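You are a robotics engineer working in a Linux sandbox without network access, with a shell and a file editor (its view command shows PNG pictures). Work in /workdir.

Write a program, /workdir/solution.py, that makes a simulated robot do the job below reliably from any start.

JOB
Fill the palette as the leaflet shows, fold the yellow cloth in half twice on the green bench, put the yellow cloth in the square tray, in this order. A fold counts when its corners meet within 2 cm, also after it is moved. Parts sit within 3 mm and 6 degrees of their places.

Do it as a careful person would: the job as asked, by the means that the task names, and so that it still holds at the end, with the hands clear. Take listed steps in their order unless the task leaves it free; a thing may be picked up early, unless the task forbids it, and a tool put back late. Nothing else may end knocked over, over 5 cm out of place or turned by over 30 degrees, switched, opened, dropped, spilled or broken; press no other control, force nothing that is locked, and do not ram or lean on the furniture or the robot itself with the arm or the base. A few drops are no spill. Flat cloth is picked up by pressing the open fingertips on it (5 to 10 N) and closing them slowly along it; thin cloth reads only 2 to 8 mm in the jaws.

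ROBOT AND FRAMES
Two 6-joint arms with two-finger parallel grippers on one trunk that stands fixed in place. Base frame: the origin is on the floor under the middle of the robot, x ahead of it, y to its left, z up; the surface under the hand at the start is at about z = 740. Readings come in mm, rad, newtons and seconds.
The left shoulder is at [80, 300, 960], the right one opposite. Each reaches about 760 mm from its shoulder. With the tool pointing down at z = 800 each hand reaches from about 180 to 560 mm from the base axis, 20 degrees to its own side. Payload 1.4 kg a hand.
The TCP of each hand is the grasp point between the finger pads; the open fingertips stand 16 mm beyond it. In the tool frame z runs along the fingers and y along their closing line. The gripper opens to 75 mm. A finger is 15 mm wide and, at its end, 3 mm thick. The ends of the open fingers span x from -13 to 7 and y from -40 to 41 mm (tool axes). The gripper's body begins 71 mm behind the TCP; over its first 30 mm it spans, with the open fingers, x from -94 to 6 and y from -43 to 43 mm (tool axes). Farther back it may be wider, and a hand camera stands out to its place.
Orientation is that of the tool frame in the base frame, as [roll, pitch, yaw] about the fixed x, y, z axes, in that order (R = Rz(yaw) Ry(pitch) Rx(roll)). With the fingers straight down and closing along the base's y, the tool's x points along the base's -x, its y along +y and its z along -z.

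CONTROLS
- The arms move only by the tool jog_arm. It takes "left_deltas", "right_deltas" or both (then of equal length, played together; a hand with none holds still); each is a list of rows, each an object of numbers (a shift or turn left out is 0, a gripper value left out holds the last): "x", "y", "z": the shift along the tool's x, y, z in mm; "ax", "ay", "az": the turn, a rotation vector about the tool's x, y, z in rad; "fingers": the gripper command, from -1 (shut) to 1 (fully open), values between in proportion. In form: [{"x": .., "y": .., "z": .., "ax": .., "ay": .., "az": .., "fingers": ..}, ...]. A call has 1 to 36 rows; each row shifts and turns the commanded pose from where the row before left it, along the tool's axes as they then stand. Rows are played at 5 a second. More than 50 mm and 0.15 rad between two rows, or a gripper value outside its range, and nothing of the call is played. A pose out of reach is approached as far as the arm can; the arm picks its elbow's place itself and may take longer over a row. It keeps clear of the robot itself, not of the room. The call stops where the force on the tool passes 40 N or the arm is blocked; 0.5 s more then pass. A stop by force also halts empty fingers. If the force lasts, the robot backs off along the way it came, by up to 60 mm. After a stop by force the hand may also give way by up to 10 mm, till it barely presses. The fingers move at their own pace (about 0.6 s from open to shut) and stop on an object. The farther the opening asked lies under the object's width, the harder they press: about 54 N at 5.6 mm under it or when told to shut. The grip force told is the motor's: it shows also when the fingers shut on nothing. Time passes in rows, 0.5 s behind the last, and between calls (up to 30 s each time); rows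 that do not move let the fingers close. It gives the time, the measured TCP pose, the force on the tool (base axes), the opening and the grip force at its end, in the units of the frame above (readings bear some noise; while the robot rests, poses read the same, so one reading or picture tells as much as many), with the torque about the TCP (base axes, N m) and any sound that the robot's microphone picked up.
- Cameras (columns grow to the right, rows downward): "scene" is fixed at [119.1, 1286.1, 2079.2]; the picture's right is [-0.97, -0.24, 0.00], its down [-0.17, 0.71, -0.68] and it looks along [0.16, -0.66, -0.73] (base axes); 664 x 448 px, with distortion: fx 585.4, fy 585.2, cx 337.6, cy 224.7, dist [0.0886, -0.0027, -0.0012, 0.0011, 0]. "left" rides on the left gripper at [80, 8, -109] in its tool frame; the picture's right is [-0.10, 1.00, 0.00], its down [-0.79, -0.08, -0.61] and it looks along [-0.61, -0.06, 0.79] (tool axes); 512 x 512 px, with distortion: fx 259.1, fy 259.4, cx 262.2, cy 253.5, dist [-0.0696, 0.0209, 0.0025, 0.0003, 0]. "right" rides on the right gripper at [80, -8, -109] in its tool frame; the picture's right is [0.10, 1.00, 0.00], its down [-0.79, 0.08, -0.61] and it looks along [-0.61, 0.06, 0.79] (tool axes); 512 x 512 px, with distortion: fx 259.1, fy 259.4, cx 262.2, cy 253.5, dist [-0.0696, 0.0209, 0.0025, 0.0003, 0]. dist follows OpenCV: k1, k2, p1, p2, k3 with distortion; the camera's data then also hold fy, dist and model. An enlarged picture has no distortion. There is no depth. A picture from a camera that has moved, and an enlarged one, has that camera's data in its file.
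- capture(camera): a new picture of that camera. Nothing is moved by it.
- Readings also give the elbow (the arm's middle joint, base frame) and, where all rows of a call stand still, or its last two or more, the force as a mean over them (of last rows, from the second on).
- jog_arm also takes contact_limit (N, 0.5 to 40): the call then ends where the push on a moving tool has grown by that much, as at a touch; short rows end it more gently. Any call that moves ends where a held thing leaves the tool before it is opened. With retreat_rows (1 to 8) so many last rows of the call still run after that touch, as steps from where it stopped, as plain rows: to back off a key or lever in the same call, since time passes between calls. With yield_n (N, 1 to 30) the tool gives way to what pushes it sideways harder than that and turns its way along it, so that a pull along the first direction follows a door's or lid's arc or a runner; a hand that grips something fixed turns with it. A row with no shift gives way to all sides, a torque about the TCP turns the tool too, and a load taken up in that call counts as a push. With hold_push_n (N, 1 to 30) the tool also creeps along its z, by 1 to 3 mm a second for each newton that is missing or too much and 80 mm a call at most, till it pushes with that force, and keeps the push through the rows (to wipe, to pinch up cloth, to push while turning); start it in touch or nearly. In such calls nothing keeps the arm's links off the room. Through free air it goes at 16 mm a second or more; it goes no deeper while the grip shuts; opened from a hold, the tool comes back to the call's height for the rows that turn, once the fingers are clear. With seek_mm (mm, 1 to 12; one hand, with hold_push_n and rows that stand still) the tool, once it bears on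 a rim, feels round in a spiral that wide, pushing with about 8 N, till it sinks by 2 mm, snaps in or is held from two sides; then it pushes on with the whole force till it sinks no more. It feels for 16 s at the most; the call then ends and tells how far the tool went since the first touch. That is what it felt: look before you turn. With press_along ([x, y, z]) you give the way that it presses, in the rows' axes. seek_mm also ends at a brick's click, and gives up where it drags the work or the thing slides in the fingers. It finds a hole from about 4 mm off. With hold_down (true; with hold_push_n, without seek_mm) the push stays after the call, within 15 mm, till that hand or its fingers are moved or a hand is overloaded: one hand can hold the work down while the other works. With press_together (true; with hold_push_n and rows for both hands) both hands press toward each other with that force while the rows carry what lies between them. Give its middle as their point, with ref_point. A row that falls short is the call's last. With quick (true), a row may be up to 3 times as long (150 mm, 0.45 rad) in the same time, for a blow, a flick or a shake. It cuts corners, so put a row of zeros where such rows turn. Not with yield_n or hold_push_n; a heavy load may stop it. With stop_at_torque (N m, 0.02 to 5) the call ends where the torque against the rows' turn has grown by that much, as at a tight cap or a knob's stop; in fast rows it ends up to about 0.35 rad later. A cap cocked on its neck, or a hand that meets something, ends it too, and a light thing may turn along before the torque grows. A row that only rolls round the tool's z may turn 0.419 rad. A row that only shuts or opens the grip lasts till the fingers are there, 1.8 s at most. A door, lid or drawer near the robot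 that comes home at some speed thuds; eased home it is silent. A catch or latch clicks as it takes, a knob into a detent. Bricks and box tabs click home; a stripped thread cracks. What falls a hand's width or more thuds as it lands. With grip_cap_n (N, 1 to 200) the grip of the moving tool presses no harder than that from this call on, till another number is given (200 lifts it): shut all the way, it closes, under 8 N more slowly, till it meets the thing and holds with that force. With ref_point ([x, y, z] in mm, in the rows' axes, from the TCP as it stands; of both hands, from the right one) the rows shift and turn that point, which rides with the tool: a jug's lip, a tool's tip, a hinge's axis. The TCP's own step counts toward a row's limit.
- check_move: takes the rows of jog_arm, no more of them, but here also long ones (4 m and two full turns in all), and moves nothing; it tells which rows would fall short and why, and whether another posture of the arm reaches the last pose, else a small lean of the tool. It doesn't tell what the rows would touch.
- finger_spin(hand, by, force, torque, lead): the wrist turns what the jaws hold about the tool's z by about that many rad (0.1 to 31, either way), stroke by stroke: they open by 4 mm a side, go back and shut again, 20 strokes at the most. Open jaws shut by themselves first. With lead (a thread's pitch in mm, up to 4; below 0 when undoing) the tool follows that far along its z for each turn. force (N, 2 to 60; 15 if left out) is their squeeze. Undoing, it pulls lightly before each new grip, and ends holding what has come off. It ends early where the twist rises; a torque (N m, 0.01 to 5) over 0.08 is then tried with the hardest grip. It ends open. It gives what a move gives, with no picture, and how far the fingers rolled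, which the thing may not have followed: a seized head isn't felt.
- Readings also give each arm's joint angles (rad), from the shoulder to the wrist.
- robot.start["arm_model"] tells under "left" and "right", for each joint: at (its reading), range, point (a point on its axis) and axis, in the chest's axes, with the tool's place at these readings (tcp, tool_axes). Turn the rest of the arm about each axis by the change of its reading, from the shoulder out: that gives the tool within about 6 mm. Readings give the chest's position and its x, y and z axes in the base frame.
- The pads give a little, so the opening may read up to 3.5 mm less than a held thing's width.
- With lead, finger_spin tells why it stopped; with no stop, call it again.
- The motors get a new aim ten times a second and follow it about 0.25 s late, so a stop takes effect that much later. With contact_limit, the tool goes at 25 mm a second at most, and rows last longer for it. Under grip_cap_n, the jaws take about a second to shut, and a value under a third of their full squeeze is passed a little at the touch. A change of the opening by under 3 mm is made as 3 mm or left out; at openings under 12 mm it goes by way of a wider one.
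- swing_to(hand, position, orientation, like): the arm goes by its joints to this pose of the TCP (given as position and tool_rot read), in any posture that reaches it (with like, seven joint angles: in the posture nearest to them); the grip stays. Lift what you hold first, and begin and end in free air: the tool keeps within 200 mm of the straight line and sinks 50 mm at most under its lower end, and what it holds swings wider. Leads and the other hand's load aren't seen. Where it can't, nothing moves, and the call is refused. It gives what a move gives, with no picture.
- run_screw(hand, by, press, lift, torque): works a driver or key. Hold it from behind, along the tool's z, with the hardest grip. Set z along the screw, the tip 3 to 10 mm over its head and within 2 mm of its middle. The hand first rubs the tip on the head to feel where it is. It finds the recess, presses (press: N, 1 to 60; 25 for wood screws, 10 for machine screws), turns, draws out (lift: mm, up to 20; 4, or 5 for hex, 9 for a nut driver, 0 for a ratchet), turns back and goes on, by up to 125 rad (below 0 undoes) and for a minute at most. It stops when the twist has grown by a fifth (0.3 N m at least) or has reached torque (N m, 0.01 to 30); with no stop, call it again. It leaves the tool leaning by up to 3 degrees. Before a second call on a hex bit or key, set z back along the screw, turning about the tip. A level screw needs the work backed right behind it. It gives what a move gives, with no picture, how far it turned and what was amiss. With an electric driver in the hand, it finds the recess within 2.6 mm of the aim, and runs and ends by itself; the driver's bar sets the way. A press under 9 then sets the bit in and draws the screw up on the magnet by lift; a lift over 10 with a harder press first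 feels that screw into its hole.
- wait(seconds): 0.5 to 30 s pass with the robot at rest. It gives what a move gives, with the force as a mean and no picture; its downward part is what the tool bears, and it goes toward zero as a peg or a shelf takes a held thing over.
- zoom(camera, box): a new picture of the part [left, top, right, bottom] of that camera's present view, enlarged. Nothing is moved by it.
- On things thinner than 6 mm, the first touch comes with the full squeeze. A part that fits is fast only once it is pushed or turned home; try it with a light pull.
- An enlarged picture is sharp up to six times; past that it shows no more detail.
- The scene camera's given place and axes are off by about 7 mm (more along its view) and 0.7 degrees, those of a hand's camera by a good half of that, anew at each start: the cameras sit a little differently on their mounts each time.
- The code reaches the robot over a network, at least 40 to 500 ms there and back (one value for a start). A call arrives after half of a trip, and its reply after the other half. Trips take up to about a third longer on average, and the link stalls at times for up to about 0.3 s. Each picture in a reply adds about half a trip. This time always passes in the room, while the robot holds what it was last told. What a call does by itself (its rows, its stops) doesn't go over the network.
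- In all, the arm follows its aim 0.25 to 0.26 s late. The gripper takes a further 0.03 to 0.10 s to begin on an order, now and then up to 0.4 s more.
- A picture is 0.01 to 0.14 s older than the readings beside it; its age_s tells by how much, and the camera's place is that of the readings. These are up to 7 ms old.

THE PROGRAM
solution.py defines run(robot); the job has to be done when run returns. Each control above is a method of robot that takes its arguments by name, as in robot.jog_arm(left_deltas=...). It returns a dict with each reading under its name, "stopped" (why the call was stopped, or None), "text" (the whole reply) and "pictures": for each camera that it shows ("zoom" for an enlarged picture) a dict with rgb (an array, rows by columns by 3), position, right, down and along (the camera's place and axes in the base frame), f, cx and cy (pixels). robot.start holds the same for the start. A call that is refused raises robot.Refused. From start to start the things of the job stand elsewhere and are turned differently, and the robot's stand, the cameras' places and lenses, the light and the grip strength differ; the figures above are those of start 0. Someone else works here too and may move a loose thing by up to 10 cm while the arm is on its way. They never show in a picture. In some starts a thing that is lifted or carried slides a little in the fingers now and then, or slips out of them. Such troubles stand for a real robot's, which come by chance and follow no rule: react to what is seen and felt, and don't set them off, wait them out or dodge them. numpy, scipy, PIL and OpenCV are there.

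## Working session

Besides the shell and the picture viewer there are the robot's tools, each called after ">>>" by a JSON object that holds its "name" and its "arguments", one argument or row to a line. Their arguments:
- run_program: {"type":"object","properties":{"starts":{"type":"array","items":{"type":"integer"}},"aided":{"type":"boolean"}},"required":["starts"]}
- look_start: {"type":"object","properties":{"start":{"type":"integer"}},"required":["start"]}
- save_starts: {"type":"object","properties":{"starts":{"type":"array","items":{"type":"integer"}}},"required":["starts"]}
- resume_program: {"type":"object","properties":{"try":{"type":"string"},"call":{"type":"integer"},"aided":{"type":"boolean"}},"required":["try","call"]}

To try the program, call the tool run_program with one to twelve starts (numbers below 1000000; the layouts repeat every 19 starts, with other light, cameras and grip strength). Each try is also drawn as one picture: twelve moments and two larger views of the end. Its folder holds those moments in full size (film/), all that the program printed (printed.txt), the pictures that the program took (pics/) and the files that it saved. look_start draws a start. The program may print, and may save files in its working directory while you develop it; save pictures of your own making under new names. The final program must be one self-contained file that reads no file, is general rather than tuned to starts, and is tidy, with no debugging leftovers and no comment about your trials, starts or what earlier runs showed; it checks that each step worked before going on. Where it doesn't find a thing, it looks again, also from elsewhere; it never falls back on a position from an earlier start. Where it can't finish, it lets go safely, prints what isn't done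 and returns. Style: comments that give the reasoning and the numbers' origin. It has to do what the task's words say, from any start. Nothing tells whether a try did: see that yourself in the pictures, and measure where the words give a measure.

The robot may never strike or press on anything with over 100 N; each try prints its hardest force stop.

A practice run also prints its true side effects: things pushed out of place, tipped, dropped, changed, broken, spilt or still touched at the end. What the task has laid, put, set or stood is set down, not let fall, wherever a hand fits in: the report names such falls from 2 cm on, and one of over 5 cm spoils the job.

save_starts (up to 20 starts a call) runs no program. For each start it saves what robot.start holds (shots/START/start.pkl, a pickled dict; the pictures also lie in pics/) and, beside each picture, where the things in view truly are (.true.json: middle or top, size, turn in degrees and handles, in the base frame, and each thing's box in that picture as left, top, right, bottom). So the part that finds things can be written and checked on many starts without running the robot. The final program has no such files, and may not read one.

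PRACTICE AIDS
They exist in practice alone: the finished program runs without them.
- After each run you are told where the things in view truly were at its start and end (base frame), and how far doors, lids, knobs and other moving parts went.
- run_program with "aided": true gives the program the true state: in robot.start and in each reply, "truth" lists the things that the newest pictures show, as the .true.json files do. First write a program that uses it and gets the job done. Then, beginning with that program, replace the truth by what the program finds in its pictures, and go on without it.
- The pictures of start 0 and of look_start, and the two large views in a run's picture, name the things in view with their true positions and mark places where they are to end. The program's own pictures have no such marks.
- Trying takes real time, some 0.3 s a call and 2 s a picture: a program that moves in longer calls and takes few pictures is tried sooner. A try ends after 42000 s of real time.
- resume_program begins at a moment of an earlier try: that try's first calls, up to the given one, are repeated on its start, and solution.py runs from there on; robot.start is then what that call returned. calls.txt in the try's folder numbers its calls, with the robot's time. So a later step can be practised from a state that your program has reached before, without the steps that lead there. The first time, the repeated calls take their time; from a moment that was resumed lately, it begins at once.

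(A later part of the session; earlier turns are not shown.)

```bash
cd /workdir; cat src/70_fold.py
```

```text
# ------------------------------------------------------------------ spreading and folding the cloth

PRESS = 7.0   # N, within the 5 to 10 that flat cloth needs
BEYOND = 6.0  # the outer finger stands on the bench this far beyond the cloth, and ploughs its rim into the jaws
ASIDE = 22.0  # an edge is held this far from its corner
FLAP = 30.0   # so much cloth goes into the jaws, and lies ahead of them once it has unrolled
LAYER = 1.0   # the cloth's thickness under a finger
ONE_LAYER = 2.85  # a loop of one layer reads 1.6 to 2.8 mm in the jaws
PARTINGS = np.array([level(angle) for angle in np.pi / 2 + 0.15 * np.arange(-8, 9)])
# More lean toward the other hand, and lean away from the robot.
EASINGS = sorted(((lean, out) for lean in np.arange(-5, 8) / 10 for out in np.arange(10) / 10), key=lambda easing: abs(easing[0]) + easing[1])


def extents(arm, T):
    """How far a hand, its wrist and its shoulder reach toward the other arm's side, for each of the PARTINGS."""
    wrist = apply(arm.read_of(T), -WRIST_TO_TCP)
    along = arm.side * np.vstack([apply(T, hand_points(42)), wrist, arm.base]) @ PARTINGS.T
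    along[-2:] -= 75  # with a gap of 35 mm, the wrists stay 10 mm farther apart than the robot demands
    return -along.min(0)


class Hold:
    """Where the fingertips are to stand at an end of the cloth, and along which heading the jaws close there."""

    def __init__(self, end, turn, at_side=False):
        """At a flat corner they plough the edge that leaves its diagonal at `turn`; anything else they take from both sides."""
        self.end, self.at_side = end, at_side
        self.lean = self.floor = None  # the hand's lean, and the fingertips' height as read on the bench
        if end.flat:
            self.opening, self.aside, self.across = 36.0, DEV_ASIDE if at_side else ASIDE, heading(end.inward) - turn
            self.tips = end.point + level(heading(end.inward) + turn) * self.aside + level(self.across) * (self.opening / 2 - BEYOND)
        else:
            self.opening, self.aside, self.across = 44.0, 13.0, heading(end.inward) + np.pi / 2
            self.tips = end.point + end.inward * self.aside

    def moved_by(self, view):
        """How far from its place a picture from close by shows the end; None if it isn't there."""
        end = self.end
        last = outermost(view, end.point + UP * end.height, -end.inward, 32)
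        if last is not None and not end.flat:
            places = yellow_near(view, last, 36) - last
            aside = places[places @ end.inward < 17] @ level(self.across)
            last = last + level(self.across) * (aside.min() + aside.max()) / 2
            self.opening = np.clip(np.ptp(aside) + 14, 34, 56)
        return None if last is None else at_height(last - end.point, 0)


class Folder:
    """Spreads the cloth between palette and tray, folds it twice and lays it in the tray."""

    def __init__(self, rig, palette):
        self.rig, self.palette = rig, palette
        self.bench = self.tray = self.tray_home = self.cloth = None
        self.place = None  # the middle of the spread cloth
        self.hem = None    # the x of the folded cloth's near edge
        self.line = None   # the y midway between the hands that hold it
        self.holds = {}
        self.used = []     # places where the jaws have just let go of the cloth

    # ---- making room

    def make_room(self):
        """Chooses where the cloth is to lie, and slides the tray to the right of that place."""
        for _ in range(3):
            bench = self.bench = survey(self.rig, self.palette)
            self.tray = find_tray(bench.views)
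            self.tray_home = self.tray if self.tray_home is None else self.tray_home
            points = bench.grid.points(BENCH)
            self.hem = max(bench.near + 35, 285)  # nearer than that, a hand's camera meets the robot
            x, y = points[..., 0], points[..., 1]
            off_tray = np.abs(apply(inverse(self.tray), points)[..., :2]).max(2) > TRAY_HALF + 25
            board = ndimage.binary_opening(bench.wood & off_tray & (bench.to_cloth > 12), iterations=4)
            left_end = y[(bench.palette | board) & (x > 240) & (x < self.hem + SIDE) & (y > 0)].min(initial=400)
            # The tray's middle stays 50 mm from the bench's end, which pictures show up to 15 mm too far out.
            last, apart = bench.right_end + 65, TRAY_HALF + 75 + SIDE / 2
            middle = min(left_end - SIDE / 2 - 10, np.clip(last + apart, 30, 50))
            # Where the leaflet stands close, the open cloth has to lie nearer than the folded one.
            far = bench.far[abs(y[:, 0] - middle) < SIDE / 2].min()
            self.place = np.array([np.clip(far - SIDE - 10, max(bench.near + 35, 245), self.hem) + SIDE / 2, middle, BENCH])
            goal = pose([self.hem + 86, max(last, min(middle - apart, self.tray[1, 3])), TRAY_FLOOR])
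            note('room', self.place, 'tray', self.tray[:3, 3], round(heading(self.tray[:3, 0]), 2), 'goal', goal[:3, 3], 'true', TRUTH['square tray']['centre'], 'end', round(bench.right_end))
            if norm(goal[:3, 3] - self.tray[:3, 3]) < 20 and abs(heading(self.tray[:3, 0])) < 0.12:
                return
            slide_tray(self.rig, bench, self.tray, goal)
        raise Disturbed("the tray doesn't make way")

    # ---- taking hold

    def ways_to(self, arm, hold):
        """The poses, each with its cost, in which the fingers come down on a hold beside the palette and the tray."""
        ways = []
        for turn in (0, 0.2, -0.2) if hold.end.flat else (0, 0.3, -0.3, 0.6, -0.6, 0.9, -0.9):
            for cost, T in stances(self.bench, arm, hold.tips, hold.across + turn):
                fingers = apply(T, finger_points(hold.opening))
                on_palette = within(*apply(inverse(self.palette), fingers).T[:2], np.add(PALETTE_HALF, 3))
                on_wall = abs(np.abs(apply(inverse(self.tray), fingers)[:, :2]).max(1) - TRAY_HALF + 3) < 8
                if not (on_palette | on_wall).any():
                    ways.append((cost + 0.9 * abs(turn), T))
        return ways

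    def grips_for(self, holds):
        """The cheapest stances ({arm: pose}) for two holds ({arm: Hold}) that leave a gap between the hands, or None."""
        costs, poses = [], []
        for arm, hold in holds.items():
            # Each hand has to face the other's hold, or the edge between them twists.
            line = unit(holds[self.rig.other(arm)].tips - hold.tips)
            ways = [(cost, T) for cost, T in self.ways_to(arm, hold) if hold.at_side or level(yaw_of(T)) @ line > -0.2]
            costs.append([cost for cost, _ in ways])
            poses.append([T for _, T in ways])
        if not all(poses):
            return None
        reach = [np.array([extents(arm, T) for T in each]) for arm, each in zip(holds, poses)]
        cost = np.add.outer(*costs)
        cost[(reach[0][:, None] + reach[1][None]).min(2) > -35] = np.inf
        best = np.unravel_index(cost.argmin(), cost.shape)
        return {arm: each[index] for arm, each, index in zip(holds, poses, best)} if cost[best] < np.inf else None

    def pairs(self):
        """Pairs of ends, the likeliest neighbouring corners first: (holds, 1 if the cloth lies on the robot's side of them, else -1)."""
        cloth, pairs = self.cloth, []
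        ends = cloth.ends()
        for left, right in ((a, b) for a in ends for b in ends if a.point[1] > b.point[1] + 60):
            line = right.point - left.point
            beyond = np.mean((cloth.points - left.point) @ np.cross(UP, line) > 0)
            # Neighbours are at most a side apart, and have most of the cloth on one side of their line.
            cost = 3.5 * max(0, min(beyond, 1 - beyond) - 0.2) + 4 * (norm(line) > SIDE + 25) - norm(line) / 180
            cost += 1.2 * max(0, abs(heading(line) + np.pi / 2) - 0.4)
            # A pleat or twist that was held only falls out when the cloth hangs from its other ends.
            cost += sum(0.9 * any(norm(end.point - point) < 70 for point in self.used) - end.merit for end in (left, right))
            way = 1 if beyond < 0.5 else -1
            pairs.append((cost, {self.rig.left: Hold(left, way * np.pi / 4), self.rig.right: Hold(right, -way * np.pi / 4)}, way))
        return [pair[1:] for pair in sorted(pairs, key=lambda pair: pair[0])]

    def catch(self, arm, T, hold):
        """Pinches an end of the cloth, after a close look at it, till the jaws hold it."""
        rig = self.rig
        for attempt in range(3):
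            rig.move(arm, above(arm, BENCH + 40, T), opening=hold.opening)
            moved = hold.moved_by(rig.look(arm, hold.end.point, 140))
            note('  sight', arm.name, hold.end.flat, hold.end.point, moved, 'true', min(own() - hold.end.point, key=norm), 'log', len(LOG) - 1)
            if moved is None:
                self.used.append(hold.end.point)
                raise Disturbed("the cloth isn't where it was")
            T, hold.end.point = eased(arm, shifted(T, moved)), hold.end.point + moved
            pinch(rig, arm, T, hold.opening, PRESS)
            slid, w0 = tips_of(arm.pose) - tips_of(T), arm.width
            hold.floor = tips_of(arm.pose)[2]
            if hold.at_side:
                hold.aside = (tips_of(arm.pose) - hold.end.point) @ level(yaw_of(T))
            # The next pinch at the other side will draw the cloth its way.
            slack = level(hold.across) * 25 * (hold.at_side and not self.holds)
            rig.play({arm: [above(arm, BENCH + 22, arm.pose), above(arm, BENCH + 22, shifted(arm.pose, slack))][:1 + slack.any()]}, step=10)
            note('  pinch', arm.name, 'slid', slid, 'w', w0, arm.width, 'lean', round(np.arccos(-T[2, 2]), 2), 'yaw', round(yaw_of(T) / DEG), 'held', min(apply(inverse(arm.pose), own()), key=norm))
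            if arm.width > 1.2:
                hold.lean = np.arcsin(T[:3, 2] @ level(yaw_of(T)))
                self.holds[arm] = hold
                return
            rig.fingers([arm], 30, 2)
            rig.move(arm, above(arm, BENCH + 40, arm.pose), step=15)
            T, hold.opening = shifted(T, (level(hold.across) if hold.end.flat else hold.end.inward) * 3), hold.opening + 6
        raise Disturbed("the jaws don't catch the cloth")

    def take(self, grips, holds):
        """Brings the hands in from their own sides, and takes both holds, the doubtful one first."""
        wide = {arm: arm.within_reach(shifted(T, [0, arm.side * 50, 110])) for arm, T in grips.items()}
        self.rig.move_both({arm: [above(arm), wide[arm], above(arm, BENCH + 70, T)] for arm, T in grips.items()}, opening=40)
        self.holds = {}
        for arm in sorted(grips, key=lambda arm: holds[arm].end.flat):
            self.catch(arm, grips[arm], holds[arm])

    def let_go(self, arms, opening=30):
        self.rig.fingers(arms, opening, 2)
        self.rig.move_both({arm: [above(arm, tips_of(arm.pose)[2] + 45, arm.pose)] for arm in arms}, step=20)

    def put_down(self):
        """After a mishap: lowers what the hands still hold onto the middle of the bench, and lets go of it."""
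        rig = self.rig
        holding = [arm for arm in rig.arms if arm.opening == 0 and arm.width > 0.3 and tips_of(arm.pose)[2] > BENCH + 60]
        if holding:
            half = np.clip(self.span() / 2, 90, 120) if len(holding) == 2 else 0
            if len(holding) == 1:
                idle = rig.other(holding[0])
                rig.move(idle, above(idle), parked(idle), opening=40)
            rig.play({arm: [leaning(arm, self.place + [x, arm.side * half, up], -arm.side * (np.pi / 2 if half else 0), 0.03)
                            for x, up in ((-100, 240), (60, 25))] for arm in holding}, step=30)
        self.let_go(rig.arms)

    def span(self):
        return norm(tips_of(self.rig.left.pose) - tips_of(self.rig.right.pose))

    def holding(self, arm, tips, along=0.0):
        """A hand's pose with the cloth between it and the other one; the held edge is square to the heading `along`."""
        for more, out in EASINGS:
            hold, inward = self.holds[arm], along - arm.side * np.pi / 2
            R = hand_down(along, more, inward) if hold.at_side else hand_down(inward, max(hold.lean, 0.1) + more)
            T = on_tips(tips, rot_y(-out) @ R)
            if self.bench.allows(arm, T, BENCH + 38, 0.05, 0) and extents(arm, T)[len(PARTINGS) // 2] + arm.side * self.line < -17:
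                return T
        raise Disturbed("the cloth's place is out of reach")

    def carry(self, half, *stations, step=25, **options):
        """Both hands go through stations (x, height over the bench), `half` to each side of the line."""
        self.rig.move_both({arm: [self.holding(arm, np.array([x, self.line + arm.side * half, BENCH + up])) for x, up in stations]
                            for arm in self.rig.arms}, step=step, loaded=True, **options)
        if min(arm.width for arm in self.rig.arms) < 0.3:
            raise Disturbed("the cloth slipped out of a hand")

    def hang(self, x):
        """Lifts the cloth clear of the bench and draws its held edge out; gives half the distance between the hands."""
        rig, holds = self.rig, self.holds.values()
        self.line = self.place[1] - sum(arm.side * hold.aside for arm, hold in self.holds.items() if not hold.at_side) / 2
        # Between two flat corners the edge's length is known, and it needn't be pulled taut.
        slack = SIDE - norm(np.subtract(*[hold.end.point for hold in holds]))
        most = (self.span() + max(0, slack)) / 2 + 2 if all(hold.end.flat for hold in holds) else SIDE / 2
        half = most if slack < 20 and most < SIDE / 2 else max(80, self.span() / 2 - 8)
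        if all(hold.at_side for hold in holds):
            most = SIDE / 2 - 20
            half = SIDE / 2 - np.mean([hold.opening for hold in holds]) + BEYOND - 2
        middle = np.mean([tips_of(arm.pose) for arm in rig.arms], axis=0)
        rig.move_both({arm: [above(arm, BENCH + 70, arm.pose)] for arm in rig.arms}, step=25)
        self.carry(half, (np.clip(middle[0], 330, 430), 190), (x, SIDE + 5), step=35)
        # The joints give about 1.5 mm a newton, so hands that stay 5 mm behind pull with some 3 N.
        while half - self.span() / 2 < 5.5 and half < most:
            half = min(half + 13, most)
            self.carry(half, (x, SIDE + 5))
        report('  hang'); note('  half', round(self.span() / 2), round(most))
        return min(half, self.span() / 2 + 1)

    # ---- spreading

    def swing(self, half, hem, way, *stations):
        """Swings the hanging cloth down away from the robot (way 1) or toward it, so that it trails out flat behind x = hem."""
        self.carry(half, (hem - way * 30, 310), step=35)
        self.rig.wait(0.5)
        # A hem that touches down steeply or slowly may roll under.
        self.carry(half, *[(hem + way * along, up) for along, up in ((60, 275), *stations)], step=45, quick=True)

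    def lay_out(self, half, way):
        """Lays all of the hanging cloth down, and lets go; a far hem is kept within easy reach."""
        hem = self.place[0] - SIDE / 2 if way > 0 else min(self.place[0] + SIDE / 2, 565)
        self.swing(half, hem, way, (190, 150), (250, 65))
        self.carry(half, (hem + way * 280, 30), step=30)
        report('  laid')
        self.used = [tips_of(arm.pose) for arm in self.rig.arms]
        self.let_go(self.rig.arms)

    # ---- the first fold

    def near_edge(self):
        """The holds for the first fold, if the cloth lies open with two neighbouring corners toward the robot; else None."""
        frame = self.cloth.frame()
        left, right = (self.cloth.corner_near(point, 45) for point in (frame[3], frame[0]))
        if self.cloth.area < 0.72 * SIDE ** 2 or not (left and right):
            return None
        line = right.point - left.point
        if max(left.doubt, right.doubt) > 3 or not -20 < norm(line) - SIDE < 20:
            return None
        return {arm: Hold(End(corner.point, level(heading(line) + turn), 1, True, corner.height), arm.side * np.pi / 4, True)
                for arm, corner, turn in zip(self.rig.arms, (left, right), (np.pi / 4, 3 * np.pi / 4))}

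    def sight_hem(self, guesses, reach):
        """Where the hem's corners would lie if they were flat, from their two edges; None if one isn't there."""
        corners, inward = {}, unit(np.subtract(*guesses.values()))
        onward = np.cross(inward, UP)
        for arm, guess in guesses.items():
            view, outward = self.rig.look(arm, guess + onward * 30, 240), inward * arm.side
            tip = outermost(view, guess, unit(outward - onward), reach)
            if tip is None:
                return None
            edges = [outermost(view, tip + along * 40, out, 35, 6) for along, out in ((-outward, -onward), (onward, outward))]
            note('   sight', arm.name, 'tip', tip, 'edges', edges, 'true', min(own(), key=lambda p: norm(p - tip) + p[2]), 'log', len(LOG) - 1)
            hem, side = (tip if edge is None else edge for edge in edges)
            corners[arm] = at_height(hem + outward * ((side - hem) @ outward), BENCH)
        return corners

    def over_hem(self, corners, half, *stations, step=20):
        """Both hands take their corners through stations (distance behind the hem's corners, height over the bench)."""
        left, right = self.rig.arms
        along = heading(corners[left] - corners[right]) - np.pi / 2
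        middle = (corners[left] + corners[right]) / 2
        paths = {arm: [self.holding(arm, at_height(middle, hold.floor) + rot_z(along) @ [behind + hold.aside, arm.side * half, up], along)
                       for behind, up in stations] for arm, hold in self.holds.items()}
        self.rig.move_both(paths, step=step)
        return {arm: path[-1] for arm, path in paths.items()}

    def lay_hem(self, half):
        """Lays the lower half of the hanging cloth away from the robot, and comes back over it; gives the hem's corners or None."""
        arms, hem = self.rig.arms, self.hem
        self.swing(half, hem - 8, 1, (168, 158))
        self.carry(half, (hem + 215, 103), (hem + 185, 115), (hem + 148, 113), (hem + 115, 100), (hem + 88, 82), step=24)
        report('  back')
        corners = self.sight_hem({arm: np.array([hem, self.line + arm.side * SIDE / 2, BENCH]) for arm in arms}, 60)
        if corners is None:
            note('  no hem'); return None
        line = corners[arms[0]] - corners[arms[1]]
        if abs(norm(line) - SIDE) > 18 or abs(line[0]) > 55:
            note('  bad hem', line); return None
        # Cloth doesn't slide on cloth, so the fold has to roll to its place while the upper half is still in the air.
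        self.over_hem(corners, half, *DEV_TAUT)
        report('  near')
        return self.sight_hem(corners, 36)

    def fold_once(self, half):
        """Lays the lower half of the hanging cloth on the bench and the upper half onto it; tells whether it could."""
        rig = self.rig
        for _ in range(3):
            corners = self.lay_hem(half)
            if corners:
                break
            self.carry(half, (self.hem + 140, 200), (self.hem + 20, SIDE + 20), step=35)
            rig.wait(1.0)
        else:
            return False
        goals = self.over_hem(corners, half, (1, DEV_H), step=12)
        rig.settle(goals, 2, 2)
        report('  over'); note('   tips', [tips_of(arm.pose) for arm in rig.arms], 'corners', list(corners.values()), 'aside', [(round(h.aside), round(h.floor)) for h in self.holds.values()]); [rig.look(arm, corners[arm] + [40, 0, 0], 240) for arm in rig.arms]
        rig.fingers(rig.arms, 32, 2)
        report('  open'); [rig.look(arm, corners[arm] + [20, 0, 0], 130) for arm in rig.arms]
        # Each inner finger strokes out the arch that the jaws leave.
        outward = unit(corners[rig.left] - corners[rig.right])
        rig.play({arm: [on_tips(at_height(tips_of(arm.pose), hold.floor) + outward * arm.side * out + UP * up, arm.pose[:3, :3])
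                        for out, up in ((7, max(DEV_H, 13)), (18, 9), (23, -4))] for arm, hold in self.holds.items()}, step=8, loaded=True)
        report('  pat'); note('   tips', [tips_of(arm.pose) for arm in rig.arms], [arm.force for arm in rig.arms])
        rig.move_both({arm: [above(arm, BENCH + 55, arm.pose)] for arm in rig.arms}, step=20)
        return True

    # ---- the second fold, and the tray

    def sideways(self, arm, tips, way, pitch=0.0, lean=0.0):
        """A hand's pose with the jaws closing along `way`, and pitched toward it; more, or leant outward, where the reach needs it."""
        for more, out in EASINGS:
            T = pitched(on_tips(tips, hand_down(heading(way) - np.pi / 2, lean + out)), way, pitch + arm.side * more)
            if more >= 0 and self.bench.allows(arm, T, BENCH + 30, 0.05, 24):
                return T
        raise Disturbed("a point is out of reach")

    def ploughing(self, arm, rim, way, opening, lean, slant):
        """The level stance from which a hand ploughs a rim, leant outward as far as the whole stroke needs."""
        for out, turn in sorted(((out, turn) for out in np.arange(15) / 20 for turn in np.arange(7) * -0.15), key=lambda each: each[0] + 1.5 * abs(each[1] - slant)):
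            closing = level(heading(way) + turn)
            T = on_tips(rim + closing * (opening / 2 - BEYOND + 6 * turn), hand_down(heading(closing) - np.pi / 2, lean + out))
            # Under the push, the hand may give some millimetres toward the robot.
            stroke = [pitched(shifted(T, closing * go + [give, 0, up]), -closing, tilt)
                      for give in (-5, 1) for go, up, tilt in ((-3, -5, 0.05), (-3, 12, 0.05), (opening / 4, 0, 0.17))]
            if all(self.bench.allows(arm, each, BENCH + 25, 0.04, opening) for each in stroke):
                return T
        raise Disturbed("the cloth's rim is out of reach")

    def plough(self, arm, corner, along, way, opening, layers, least, lean=0.0, slant=0.0):
        """Takes all layers at the cloth's right edge, `along` it from a corner; `way` points into the cloth.

        Gives the place in the cloth that the inner finger took hold of, from that corner.
        """
        rig = self.rig
        for _ in range(3):
            T = self.ploughing(arm, corner + along, way, opening, lean, slant)
            rig.move(arm, above(arm, BENCH + 45, T), opening=opening)
            view = rig.look(arm, corner + along, 200); c0 = corner
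            if norm(along) > 0:
                corner = outermost(view, corner, -unit(way + unit(along)), 45)
            rim = None if corner is None else outermost(view, corner + along, -way, 40, 8)
            if rim is None:
                raise Disturbed("the cloth isn't where it was")
            corner = at_height(corner, BENCH)
            rim = corner + along + way * ((rim - corner - along) @ way)
            note('  rim', arm.name, 'corner', corner, corner - c0, 'rim', rim, 'log', len(LOG) - 1); before = own()
            T = self.ploughing(arm, rim, way, opening, lean, slant)
            DEV_PINCH2(rig, arm, T, opening, PRESS + 2, level(yaw_of(T) + np.pi / 2), LAYER * layers)
            note('  PLOUGH', opening, 'slid', tips_of(arm.pose) - tips_of(T), 'w', arm.width, 'lean', round(np.arccos(-T[2, 2]), 2), round(yaw_of(T), 2), (own() - before).astype(int).tolist(), 'held', apply(inverse(arm.pose), own()).astype(int).tolist())
            rig.play({arm: [above(arm, tips_of(arm.pose)[2] + 16, pitched(arm.pose, way, -0.1 * (arm is rig.right)))]}, step=10)
            if arm.width > least and DEV_BOTH(arm):
                return tips_of(T) + level(yaw_of(T) + np.pi / 2) * opening / 2 - corner
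            rig.play({arm: [shifted(arm.pose, -UP * 12)]}, step=10)
            self.let_go([arm])
            opening += 4
        raise Disturbed("the jaws don't catch the cloth")

    def fold_again(self):
        """Turns the right half of the doubled cloth over onto the left half, like a page."""
        rig, frame = self.rig, self.cloth.frame()
        left, right = rig.arms
        way = unit(frame[2] + frame[3] - frame[0] - frame[1])
        far = np.cross(way, UP)
        lower = self.cloth.corner_near(frame[3], 30)
        lower = frame[3] + UP * 6 if lower is None else lower.point + UP * np.clip(lower.height, 0, 20)
        waiting = self.sideways(right, frame[1] - way * 130 + UP * 110, way, 0, -0.3)
        rig.move_both({left: [above(left), self.sideways(left, frame[0] + way * 60 + far * 30 + UP * 110, way)],
                       right: [above(right), waiting]}, opening=40)
        starts = {}
        for arm in (left, right)[::DEV_ORDER]:
            if arm is left:
                bite = self.plough(left, frame[0], far * DEV_ALONG, way, DEV_BITE, 2, 1.5, 0, DEV_SLANT)
            else:
                self.plough(right, frame[1], -far * 22, way, 38, 2, 1.5, -0.3)
            starts[arm] = at_height(tips_of(arm.pose), BENCH)
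            # Pitched, the first hand makes room for the second one.
            pitch = 0.92 if arm is left else -0.3
            lifted = self.sideways(arm, starts[arm] + (way * 16 + UP * 30 if arm is left else UP * 26), way, pitch, 0 if arm is left else -0.3)
            rig.move(arm, lifted, step=15)
            report('  lifted')
        # The ploughs draw the strip along by as much as the hand came to meet it.
        lower = lower + way * ((starts[left] - lower) @ way + SIDE - bite @ way + 3)
        note('   pred', lower)

        def over(short, up):
            """The hands' poses `short` of where the cloth in their jaws would end on the lower corners."""
            poses = {}
            for arm, start in starts.items():
                flap = np.clip(SIDE - (lower - start) @ way, 20, 50)
                end = at_height(lower, BENCH) - way * flap + far * ((bite + start - starts[left]) @ far)
                share = 1 - short / (SIDE - 2 * FLAP)
                turns = (0.95, 0.0) if arm is left else (-0.4, 0.35 * share - 0.25)
                poses[arm] = self.sideways(arm, start + share * (end - start) + UP * up, way, *turns)
            return poses

        def go(*stations, step=22):
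            rig.move_both({arm: [over(*station)[arm] for station in stations] for arm in rig.arms}, step=step)
            if min(left.width, right.width) < 1:
                raise Disturbed("the cloth slipped out of a hand")

        # The fold rolls only one way, so the page stays some 12 mm slack till the lower corners have been seen.
        go((215, 62)); report('  up'); rig.look(left, starts[left] - bite, 220)
        go((170, 95), (120, 105), (75, 100), (48, 80), (36, 60))
        seen = outermost(rig.look(left, lower, 220), lower, unit(way - far), 50)
        report('  close'); note('   lower', lower, 'seen', seen, 'log', len(LOG) - 1)
        lower = lower if seen is None else seen
        note('   bite', bite, 'flap', [round(SIDE - (lower - start) @ way) for start in (starts[left], starts[right])])
        last = (DEV_SHORT, DEV_H2)
        go((DEV_SHORT + 10, 44), last, step=12)
        rig.settle(over(*last), 2.5, 1)
        report('  over'); note('   tips', [tips_of(arm.pose) for arm in rig.arms]); rig.look(left, lower, 200)
        # The left hand draws back along its fingers, which unrolls the loop that it held.
        rig.fingers([right], 24, 2)
        rig.move(right, shifted(right.pose, UP * 8 - right.pose[:3, 2] * 40), step=12)
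        rig.fingers([left], DEV_W2, 2); report('  open')
        rig.move(left, shifted(left.pose, way * 45 + UP * 10), step=10)
        report('  free')
        rig.move_both({arm: [above(arm, BENCH + 100, shifted(arm.pose, way * arm.side * 30))] for arm in starts})
        return lower

    def put_in_tray(self):
        """Takes the folded cloth by its last fold, where no corner is, and draws it over the tray's wall."""
        rig, arm, frame = self.rig, self.rig.right, self.cloth.frame()
        way, across = unit(frame[2] + frame[3] - frame[0] - frame[1]), self.tray[:3, 1]
        rig.move_both({rig.left: [above(rig.left), parked(rig.left)], arm: [above(arm), self.sideways(arm, (frame[0] + frame[1]) / 2 + UP * 110, way)]})
        self.plough(arm, (frame[0] + frame[1]) / 2, np.zeros(3), way, 46, 4, 5.6)
        start = at_height(tips_of(arm.pose), BENCH)
        rig.move(arm, self.sideways(arm, start - way * 10 + UP * 35, way), step=15)
        report('  lifted'); scene_at(rig, start, 380)
        stations = [(TRAY_HALF + 40, 50), (TRAY_HALF - 20, 55), (-35, 45), (-58, 15)]
        rig.move(arm, *[self.sideways(arm, self.tray[:3, 3] + across * along + UP * up, across) for along, up in stations[:2]], step=22)
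        report('  wall')
        rig.move(arm, *[self.sideways(arm, self.tray[:3, 3] + across * along + UP * up, across) for along, up in stations[2:]], step=16)
        report('  laid'); note('   tips', tips_of(arm.pose), 'tray', self.tray[:3, 3], TRUTH['square tray']['centre'], 'w', arm.width)
        self.let_go([arm], 26)
```

```bash
cd /workdir; diff src_034/70_fold.py src/70_fold.py | grep '^<' ; cat exp/common.py exp/e21.py exp/e20.py
```

```text
< ASIDE = 25.0  # an edge is held this far from its corner
<     def __init__(self, end, turn):
<         self.end, self.lean = end, 0.0
<             self.opening, self.aside, self.across = 36.0, ASIDE, heading(end.inward) - turn
<             self.tips = end.point + level(heading(end.inward) + turn) * ASIDE + level(self.across) * (self.opening / 2 - BEYOND)
<             ways = [(cost, T) for cost, T in self.ways_to(arm, hold) if level(yaw_of(T)) @ line > -0.2]
<             rig.play({arm: [above(arm, BENCH + 22, arm.pose)]}, step=10)
<             T = on_tips(tips, rot_y(-out) @ hand_down(along - arm.side * np.pi / 2, max(self.holds[arm].lean, 0.1) + more))
<         self.line = self.place[1] - sum(arm.side * hold.aside for arm, hold in self.holds.items()) / 2
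<         return {arm: Hold(End(corner.point, level(heading(line) + turn), 1, True, corner.height), -arm.side * np.pi / 4)
<         """Each hand's picture of the hem's corner on its side, with that corner; None if one isn't there."""
<         seen = {}
<             view = self.rig.look(arm, guess, 170)
<             seen[arm] = view, outermost(view, guess, unit([-1, arm.side, 0]), reach)
<         return None if any(corner is None for _, corner in seen.values()) else seen
<         """Both hands go through stations (distance behind the line of the hem's corners, height over the bench)."""
<         middle = at_height(corners[left] + corners[right], 2 * BENCH) / 2
<         paths = {arm: [self.holding(arm, middle + rot_z(along) @ [behind, arm.side * half, up], along) for behind, up in stations] for arm in (left, right)}
<         self.swing(half, hem, 1, (160, 155))
<         self.carry(half, (hem + 215, 100), (hem + 185, 112), (hem + 148, 110), step=24)
<         first = self.sight_hem({arm: np.array([hem + 5, self.place[1] + arm.side * SIDE / 2, BENCH]) for arm in arms}, 60)
<         if first is None:
<         corners = {arm: corner for arm, (_, corner) in first.items()}
<         self.over_hem(corners, half, (95, 100), DEV_TAUT)
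<         second = self.sight_hem(corners, 32)
<         if second is None:
<             note('  no hem 2'); return None
<         corners = {arm: crossing([first[arm], second[arm]])[0] for arm in arms}
<         report('  near'); DEV_HEM(corners)
<         return corners if max(corner[2] for corner in corners.values()) < BENCH + 28 else None
<         # Let go at this height, the edge unrolls before it lands; lower, its rim would stick and leave a ridge.
<         rig.settle(self.over_hem(corners, half, (FLAP + DEV_H / 8 - 4, DEV_H), step=14), 2.5, 1)
<         report('  over'); note('   tips', [tips_of(arm.pose) for arm in rig.arms]); rig.look(rig.right, corners[rig.right], 170)
<         self.let_go(rig.arms, DEV_W)
<     def ploughing(self, arm, rim, way, opening, lean):
<         for out, turn in sorted(((out, turn) for out in np.arange(15) / 20 for turn in np.arange(6) * -0.15), key=lambda each: each[0] - 1.5 * each[1]):
<     def plough(self, arm, corner, along, way, opening, layers, least, lean=0.0):
<         """Takes all layers at the cloth's right edge, `along` it from a corner; `way` points into the cloth. Gives the corner as it lay."""
<             T = self.ploughing(arm, corner + along, way, opening, lean)
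<             T = self.ploughing(arm, rim, way, opening, lean)
<             pinch(rig, arm, T, opening, PRESS + 2, level(yaw_of(T) + np.pi / 2), LAYER * layers)
<             if arm.width > least:
<                 return corner
<             opening += 6
<                 corner = self.plough(left, frame[0], far * DEV_ALONG, way, DEV_BITE, 2, 1.5)
<             pitch = 0.85 if arm is left else -0.85 if len(starts) == 1 else -0.1
<             lifted = self.sideways(arm, starts[arm] + way * 8 + UP * (30 if arm is left else 26), way, pitch, 0 if arm is left else -0.3)
<             rig.move(arm, above(arm, BENCH + 14, arm.pose), lifted, step=15)
<         lower = lower + way * ((starts[left] - lower) @ way + SIDE - DEV_BITE + BEYOND + 3)
<                 end = at_height(lower, BENCH) - way * flap + far * ((start - corner) @ far)
<                 turns = (0.85 + 0.1 * share, 0.0) if arm is left else (-0.3 - 0.1 * share, 0.3 * share - 0.2)
<         go((215, 62)); report('  up'); rig.look(left, corner, 220)
<         note('   flap', [round(SIDE - (lower - start) @ way) for start in (starts[left], starts[right])])
def dev_clear(F):
    "carries pans that lie in the cloth's place onto the palette"
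    rig=F.rig; a=rig.left; k=0
    for n,t in list(TRUTH.items()):
        if 'paint' not in n or t['centre'][1]>F.place[1]+SIDE/2+32 or F.bench.grid.sample(F.bench.to_cloth,np.array([t['centre']]))[0]<1 or t['centre'][1]>F.palette[1,3]-112 and t['centre'][1]>F.place[1]+SIDE/2+20: continue
        p=np.array(t['centre'],float); T=stance(F.bench,a,at_height(p,max(744,t['foot_top_z'][1]-12)),t['yaw']*DEG)
        if T is None: continue
        rig.move(a,above(a,BENCH+70),above(a,BENCH+70,T),shifted(T,UP*25),opening=42); rig.play({a:[T]},step=15); rig.fingers([a],0)
        rig.play({a:[above(a,BENCH+70),leaning(a,apply(F.palette,[-60+45*(k%3),25-50*(k//3),0])*[1,1,0]+UP*(BENCH+70),0),leaning(a,apply(F.palette,[-60+45*(k%3),25-50*(k//3),0])*[1,1,0]+UP*(BENCH+24),0)]}); rig.fingers([a],45); k+=1
    rig.move(a,above(a)); note('cleared',k)
def stack(): 
    C=own(); return at_height(C.mean(0),BENCH)
def views(F,arm,p):
    rig=F.rig
    for yaw,lean in ((0.3,0.0),(-1.3,0.35)):
        T=camera_on(arm,hand_down(yaw,lean),p,190,(0,-0.35)); T=above(arm,BENCH+60,T)
        if F.bench.allows(arm,T,BENCH+40,0.04): rig.move(arm,T,opening=JAW); rig.look(arm,p,150)
IDX=[]
_report=report
def report(tag):
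    C=own()
    if tag=='  back':
        o=np.argsort(C[:,2]); h,t=sorted(o[:2],key=lambda i:-C[i,1]),sorted(o[2:],key=lambda i:-C[i,1]); IDX[:]=[h[0],t[0],t[1],h[1]]
    if not IDX or TAG[0].startswith('round'): return _report(tag)
    C=C[IDX]; t=TRUTH['yellow cloth']; D=sorted(norm(C[i]-C[j]) for i in range(4) for j in range(i)); I=lambda v:np.round(v).astype(int).tolist()
    if D[-1]>200: note(tag,'L1',I(C[0]),'2-1',I(C[1]-C[0]),'| L4',I(C[3]),'3-4',I(C[2]-C[3]),'d',I([norm(C[1]-C[0]),norm(C[2]-C[3])]),'top',t['top_z'],'log',len(LOG))
    else: note(tag,'L1',I(C[0]),'2',I(C[1]-C[0]),'3',I(C[2]-C[0]),'4',I(C[3]-C[0]),'max',I(D[-1]),'top',t['top_z'],'log',len(LOG))
    return D
def spread_and_fold(F,mid):
    rig=F.rig
    for rnd in range(5):
        TAG[0]='round%d'%rnd
        try:
            see(F,mid); near=F.near_edge(); note('NEAR',near is not None)
            for k,(holds,way) in enumerate([(near,-1)]*bool(near)+F.pairs()[:8]):
                grips=F.grips_for(holds)
                if grips: break
            note('PAIR',k,way,[(bool(h.end.flat),round(float(h.end.merit),1),int(norm(own()-h.end.point).argmin()),round(norm(own()-h.end.point).min())) for h in holds.values()])
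            F.take(grips,holds); mid=F.place
            clean=way<0 and all(h.end.flat and a.width<ONE_LAYER for a,h in holds.items())
            half=F.hang(F.hem if clean else F.place[0]-100*way)
            if clean and half>120:
                TAG[0]='fold1'
                if F.fold_once(half): return rnd
            F.lay_out(half,way)
        except Disturbed as e:
            note('TROUBLE',e,[(f.name,f.lineno) for f in traceback.extract_tb(e.__traceback__)][1:]); F.put_down(); mid=F.cloth.middle
ORDER=[0,2,6,9,19,21,25,28,38,40,47,7]; N=ORDER.index(START) if START in ORDER else int(os.environ.get('N',0))
DEV_H=[8,16,26][N%3]; DEV_ASIDE=19; DEV_TAUT=[[(36,72)],[(42,70),(26,52)]][N//3%2]
DEV_ORDER=1; DEV_ALONG=[32,46][N//2%2]; DEV_BITE=40; DEV_H2=26; DEV_SHORT=3; DEV_W2=30
DEV_SLANT=[0,-0.45,0,-0.75][N%4]; DEV_STEP=[2,3.2][N//4%2]
def DEV_BOTH(arm):
    if arm.name=='right': return True
    C=own()[IDX]; ok=C[3,2]>BENCH+7 and C[2,2]>BENCH+7; report('  raised %s w %.1f'%(ok,arm.width)); RIG[0].look(arm,tips_of(arm.pose),160); TRIES[0]+=1
    return ok or TRIES[0]>=3 or 'Fake' in str(type(RIG[0].robot.r))
RIG=[None]; TRIES=[0]
def DEV_PINCH2(rig,arm,T,opening,force,way,step):
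    RIG[0]=rig
    if arm.name=='right': return pinch(rig,arm,T,opening,force,way,step)
    step=DEV_STEP; T=pitched(T,-way,tilt_for(step,opening)); T0_=T
    rig.move(arm,shifted(T,UP*16),step=20,opening=opening); rig.settle({arm:shifted(T,UP*16)},1.5,3); rig.play({arm:[shifted(T,UP*2)]},step=6)
    down,axis=np.array([-UP,np.cross(way,UP)])@T[:3,:3]
    def press(widths,turns): return rig.send({arm:[row(np.zeros(3),axis*t,w) for w,t in zip(widths,turns)]},hold_push_n=force,press_along=down.tolist(),ref_point=TIPS.tolist())
    tilt=lambda:np.arcsin(arm.pose[2,1]*np.sign(arm.pose[:3,1]@way))
    def rep(tag):
        report('    %s slid %s tilt %.1f w %.1f F %s'%(tag,tips_of(arm.pose)-tips_of(T0_),tilt()/DEG,arm.width,arm.force)); rig.moved=False; rig.look(arm,tips_of(arm.pose),130)
    press([opening]*8,[0]*8); rep('pressed'); w=opening
    for to in (25,13,0):
        widths=[w,*np.linspace(w,to,int((w-to)/4)+1),to]
        press(widths,np.diff([tilt()]+[tilt_for(step,v) for v in widths])); w=to; rep('shut')
    arm.opening,arm.aim=0,arm.read
def press_at(F,p,opening,close,way,force=6):
    rig=F.rig; a=rig.left; T=eased(a,on_tips(at_height(p,BENCH+4),hand_down(heading(way)-np.pi/2)))
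    rig.move(a,above(a,BENCH+60),above(a,BENCH+60,T),above(a,BENCH+30,T),opening=opening); rig.settle({a:above(a,BENCH+30,T)},1.5,2)
    rig.play({a:[shifted(T,UP*3)]},step=8); down=(-UP@T[:3,:3]).tolist()
    rig.send({a:[row([0,0,0],[0,0,0],opening)]*6},hold_push_n=force,press_along=down); report('  pressed'); rig.moved=False; rig.look(a,p,130)
    if close:
        W=np.linspace(opening,opening-close,int(close/4)+1)
        rig.send({a:[row([0,0,0],[0,0,0],w) for w in [*W,W[-1]]]},hold_push_n=force,press_along=down); a.opening=W[-1]; report('  closed %.0f slid %s'%(close,tips_of(a.pose)-tips_of(T))); rig.moved=False; rig.look(a,p,130)
    a.aim=a.read; rig.move(a,above(a,BENCH+45,a.pose),step=15)
def main(rig,pal):
    LIMIT[:]=[rig.robot.time+520,3,time.time()-T0+3300]; F=Folder(rig,pal); L,R=rig.arms
    TAG[0]='room'; F.make_room(); mid=F.bench.grid.points(BENCH)[F.bench.cloth].mean(0); dev_clear(F)
    rnd=spread_and_fold(F,mid)
    if rnd is None: print('not flat'); return
    report('DROPPED'); TAG[0]='check1'
    for a in rig.arms: rig.look(a,at_height(tips_of(a.pose),BENCH),200)
    c=see(F,at_height([F.hem+80,F.place[1]],BENCH)); D=report('FOLD1'); print('rounds',rnd,'H',DEV_H,'fold1',np.round(D[:2]),'call',rig.robot.calls,round(time.time()-T0))
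    if D[1]>60: return
    f=c.frame(); way=unit(f[2]+f[3]-f[0]-f[1]); far=np.cross(way,UP)
    TAG[0]='fold2'; low=F.fold_again(); TAG[0]='stack'; rig.move(R,above(R),parked(R)); views(F,L,low)
    D=report('FOLD2'); print('fold2',DEV_ALONG,DEV_SLANT,DEV_STEP,TRIES,np.round(D),'call',rig.robot.calls,round(time.time()-T0))
    if D[-1]>70: return
    TAG[0]='fix'; C=own()[IDX]
    if C[:,2].max()>BENCH+13:
        press_at(F,C[3]-way*22+far*22,14,0,way); print('pat',np.round(report('PAT'))); C=own()[IDX]
    short=(C[:3]@way).max()-C[3]@way
    if short>8:
        press_at(F,C[3]+way*(min(short/2,6)-22)+far*28,42,min(1.5*short,30),way); print('terrace',round(short),np.round(report('TERRACE')))
    views(F,L,low)
    TAG[0]='square'; c=see(F,low+[75,-75,0]); note('  square',c.lies_as(SIDE/2,SIDE/2))
    TAG[0]='tray'; F.put_in_tray()
    rig.move(R,above(R)); hover(rig,F.bench,R,F.tray[:3,3],330); rig.look(R,F.tray[:3,3],300); print('tray',np.round(report('TRAY')),'call',rig.robot.calls)
ORDER=[0,2,6,9,10,13,14,19,21,28,4,7]; N=ORDER.index(START) if START in ORDER else int(os.environ.get('N',0))
DEV_H=[24,32,40][N%3]; DEV_W=[30,44][N//3%2]; DEV_TAUT=(57,76)
DEV_ORDER=1; DEV_ALONG=[32,45][N%2]; DEV_BITE=40; DEV_H2=[24,32][N//4%2]; DEV_SHORT=DEV_H2/8+1; DEV_W2=[24,36][N//2%2]
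def DEV_HEM(corners):
    C=own(); H=C[np.argsort(C[:,2])[:2]]
    note('   hem',[(t,t-min(H,key=lambda p:norm(p-t))) for t in corners.values()],'log',len(LOG)-2)
def dev_clear(F):
    "carries pans that lie in the cloth's place onto the palette"
    rig=F.rig; a=rig.left; k=0
    for n,t in list(TRUTH.items()):
        if 'paint' not in n or t['centre'][1]>F.place[1]+SIDE/2+32 or F.bench.grid.sample(F.bench.to_cloth,np.array([t['centre']]))[0]<1 or t['centre'][1]>F.palette[1,3]-112 and t['centre'][1]>F.place[1]+SIDE/2+20: continue
        p=np.array(t['centre'],float); T=stance(F.bench,a,at_height(p,max(744,t['foot_top_z'][1]-12)),t['yaw']*DEG)
        if T is None: continue
        rig.move(a,above(a,BENCH+70),above(a,BENCH+70,T),shifted(T,UP*25),opening=42); rig.play({a:[T]},step=15); rig.fingers([a],0)
        rig.play({a:[above(a,BENCH+70),leaning(a,apply(F.palette,[-60+45*(k%3),25-50*(k//3),0])*[1,1,0]+UP*(BENCH+70),0),leaning(a,apply(F.palette,[-60+45*(k%3),25-50*(k//3),0])*[1,1,0]+UP*(BENCH+24),0)]}); rig.fingers([a],45); k+=1
    rig.move(a,above(a)); note('cleared',k)
def stack(): 
    C=own(); return at_height(C.mean(0),BENCH)
def views(F,arm,p):
    rig=F.rig
    for yaw,lean in ((0.3,0.0),(-1.3,0.35)):
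        T=camera_on(arm,hand_down(yaw,lean),p,190,(0,-0.35)); T=above(arm,BENCH+60,T)
        if F.bench.allows(arm,T,BENCH+40,0.04): rig.move(arm,T,opening=JAW); rig.look(arm,p,150)
def pat_ridge(F,tips):
    "open fingers press on the near edge's ridge at four places"
    rig=F.rig; line=tips[0]-tips[1]; mid=at_height((tips[0]+tips[1])/2,BENCH); yaw=heading(line)-np.pi/2
    T={a:leaning(a,mid+unit(at_height(line,0))*a.side*98,yaw) for a in rig.arms}
    rig.move_both({a:[above(a,BENCH+60),shifted(T[a],UP*55),shifted(T[a],UP*28)] for a in T},opening=70)
    rig.play({a:[shifted(T[a],UP*(1 if a is rig.left else -2))] for a in T},step=10,loaded=True); report('  patting')
    rig.play({a:[shifted(T[a],UP*50)] for a in T},step=20)
def gather(F,low,way):
    rig=F.rig; a=rig.left; far=np.cross(way,UP); C=own(); reach=(C-low)@way
    opening=float(np.clip(reach.max()-reach.min()+30,36,60)); rim=at_height(low,BENCH)+way*reach.max()+far*(max((C-low)@far)+18)
    T=eased(a,on_tips(rim-way*(opening/2-BEYOND),hand_down(heading(way)-np.pi/2)))
    rig.move(a,above(a,BENCH+70),above(a,BENCH+70,T),above(a,BENCH+35,T),opening=opening)
    pinch(rig,a,T,opening,PRESS,-way,4*LAYER); report('  gathered'); note('   w',a.width,'opening',opening,'slid',tips_of(a.pose)-tips_of(T))
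    F.let_go([a],28)
def spread_and_fold(F,mid):
    rig=F.rig
    for rnd in range(5):
        TAG[0]='round%d'%rnd
        try:
            see(F,mid); near=F.near_edge(); note('NEAR',near is not None)
            for k,(holds,way) in enumerate([(near,-1)]*bool(near)+F.pairs()[:8]):
                grips=F.grips_for(holds)
                if grips: break
            note('PAIR',k,way,[(bool(h.end.flat),round(float(h.end.merit),1),int(norm(own()-h.end.point).argmin()),round(norm(own()-h.end.point).min())) for h in holds.values()])
            F.take(grips,holds); mid=F.place
            clean=way<0 and all(h.end.flat and a.width<ONE_LAYER for a,h in holds.items())
            half=F.hang(F.hem if clean else F.place[0]-100*way)
            if clean and half>120:
                TAG[0]='fold1'
                if F.fold_once(half): return rnd
            F.lay_out(half,way)
        except Disturbed as e:
            note('TROUBLE',e,[(f.name,f.lineno) for f in traceback.extract_tb(e.__traceback__)][1:]); F.put_down(); mid=F.cloth.middle
def main(rig,pal):
    LIMIT[:]=[rig.robot.time+520,3,time.time()-T0+3400]; F=Folder(rig,pal); L,R=rig.arms
    TAG[0]='room'; F.make_room(); mid=F.bench.grid.points(BENCH)[F.bench.cloth].mean(0); dev_clear(F)
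    rnd=spread_and_fold(F,mid)
    if rnd is None: print('not flat'); return
    tips=[tips_of(a.pose) for a in rig.arms]; D0=report('DROPPED'); rig.look(R,at_height(tips[1],BENCH),200)
    C=own(); C=C[np.argsort(C[:,1])]; ridge=max(abs(C[0,0]-C[1,0]),abs(C[2,0]-C[3,0]))
    if N%3==0 or ridge>11: pat_ridge(F,tips)
    c=see(F,at_height([F.hem+80,F.place[1]],BENCH)); D=report('FOLD1'); print('rounds',rnd,'H',DEV_H,DEV_W,'fold1',np.round(D0[:2]),np.round(D[:2]),'call',rig.robot.calls,round(time.time()-T0))
    if D[1]>60: return
    f=c.frame(); way=unit(f[2]+f[3]-f[0]-f[1])
    TAG[0]='fold2'; low=F.fold_again(); TAG[0]='stack'; rig.move(R,above(R),parked(R)); views(F,L,low)
    D=report('FOLD2'); print('fold2',DEV_ORDER,DEV_ALONG,DEV_H2,DEV_W2,np.round(D),'call',rig.robot.calls,round(time.time()-T0))
    if D[-1]<60:
        TAG[0]='gather'; gather(F,low,way); views(F,L,low); print('gather',np.round(report('GATHER')))
    TAG[0]='square'; c=see(F,low+[75,-75,0]); note('  square',c.lies_as(SIDE/2,SIDE/2))
    if D[-1]>80: return
    TAG[0]='tray'; F.put_in_tray()
    rig.move(R,above(R)); hover(rig,F.bench,R,F.tray[:3,3],330); rig.look(R,F.tray[:3,3],300); print('tray',np.round(report('TRAY')),'call',rig.robot.calls)
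```

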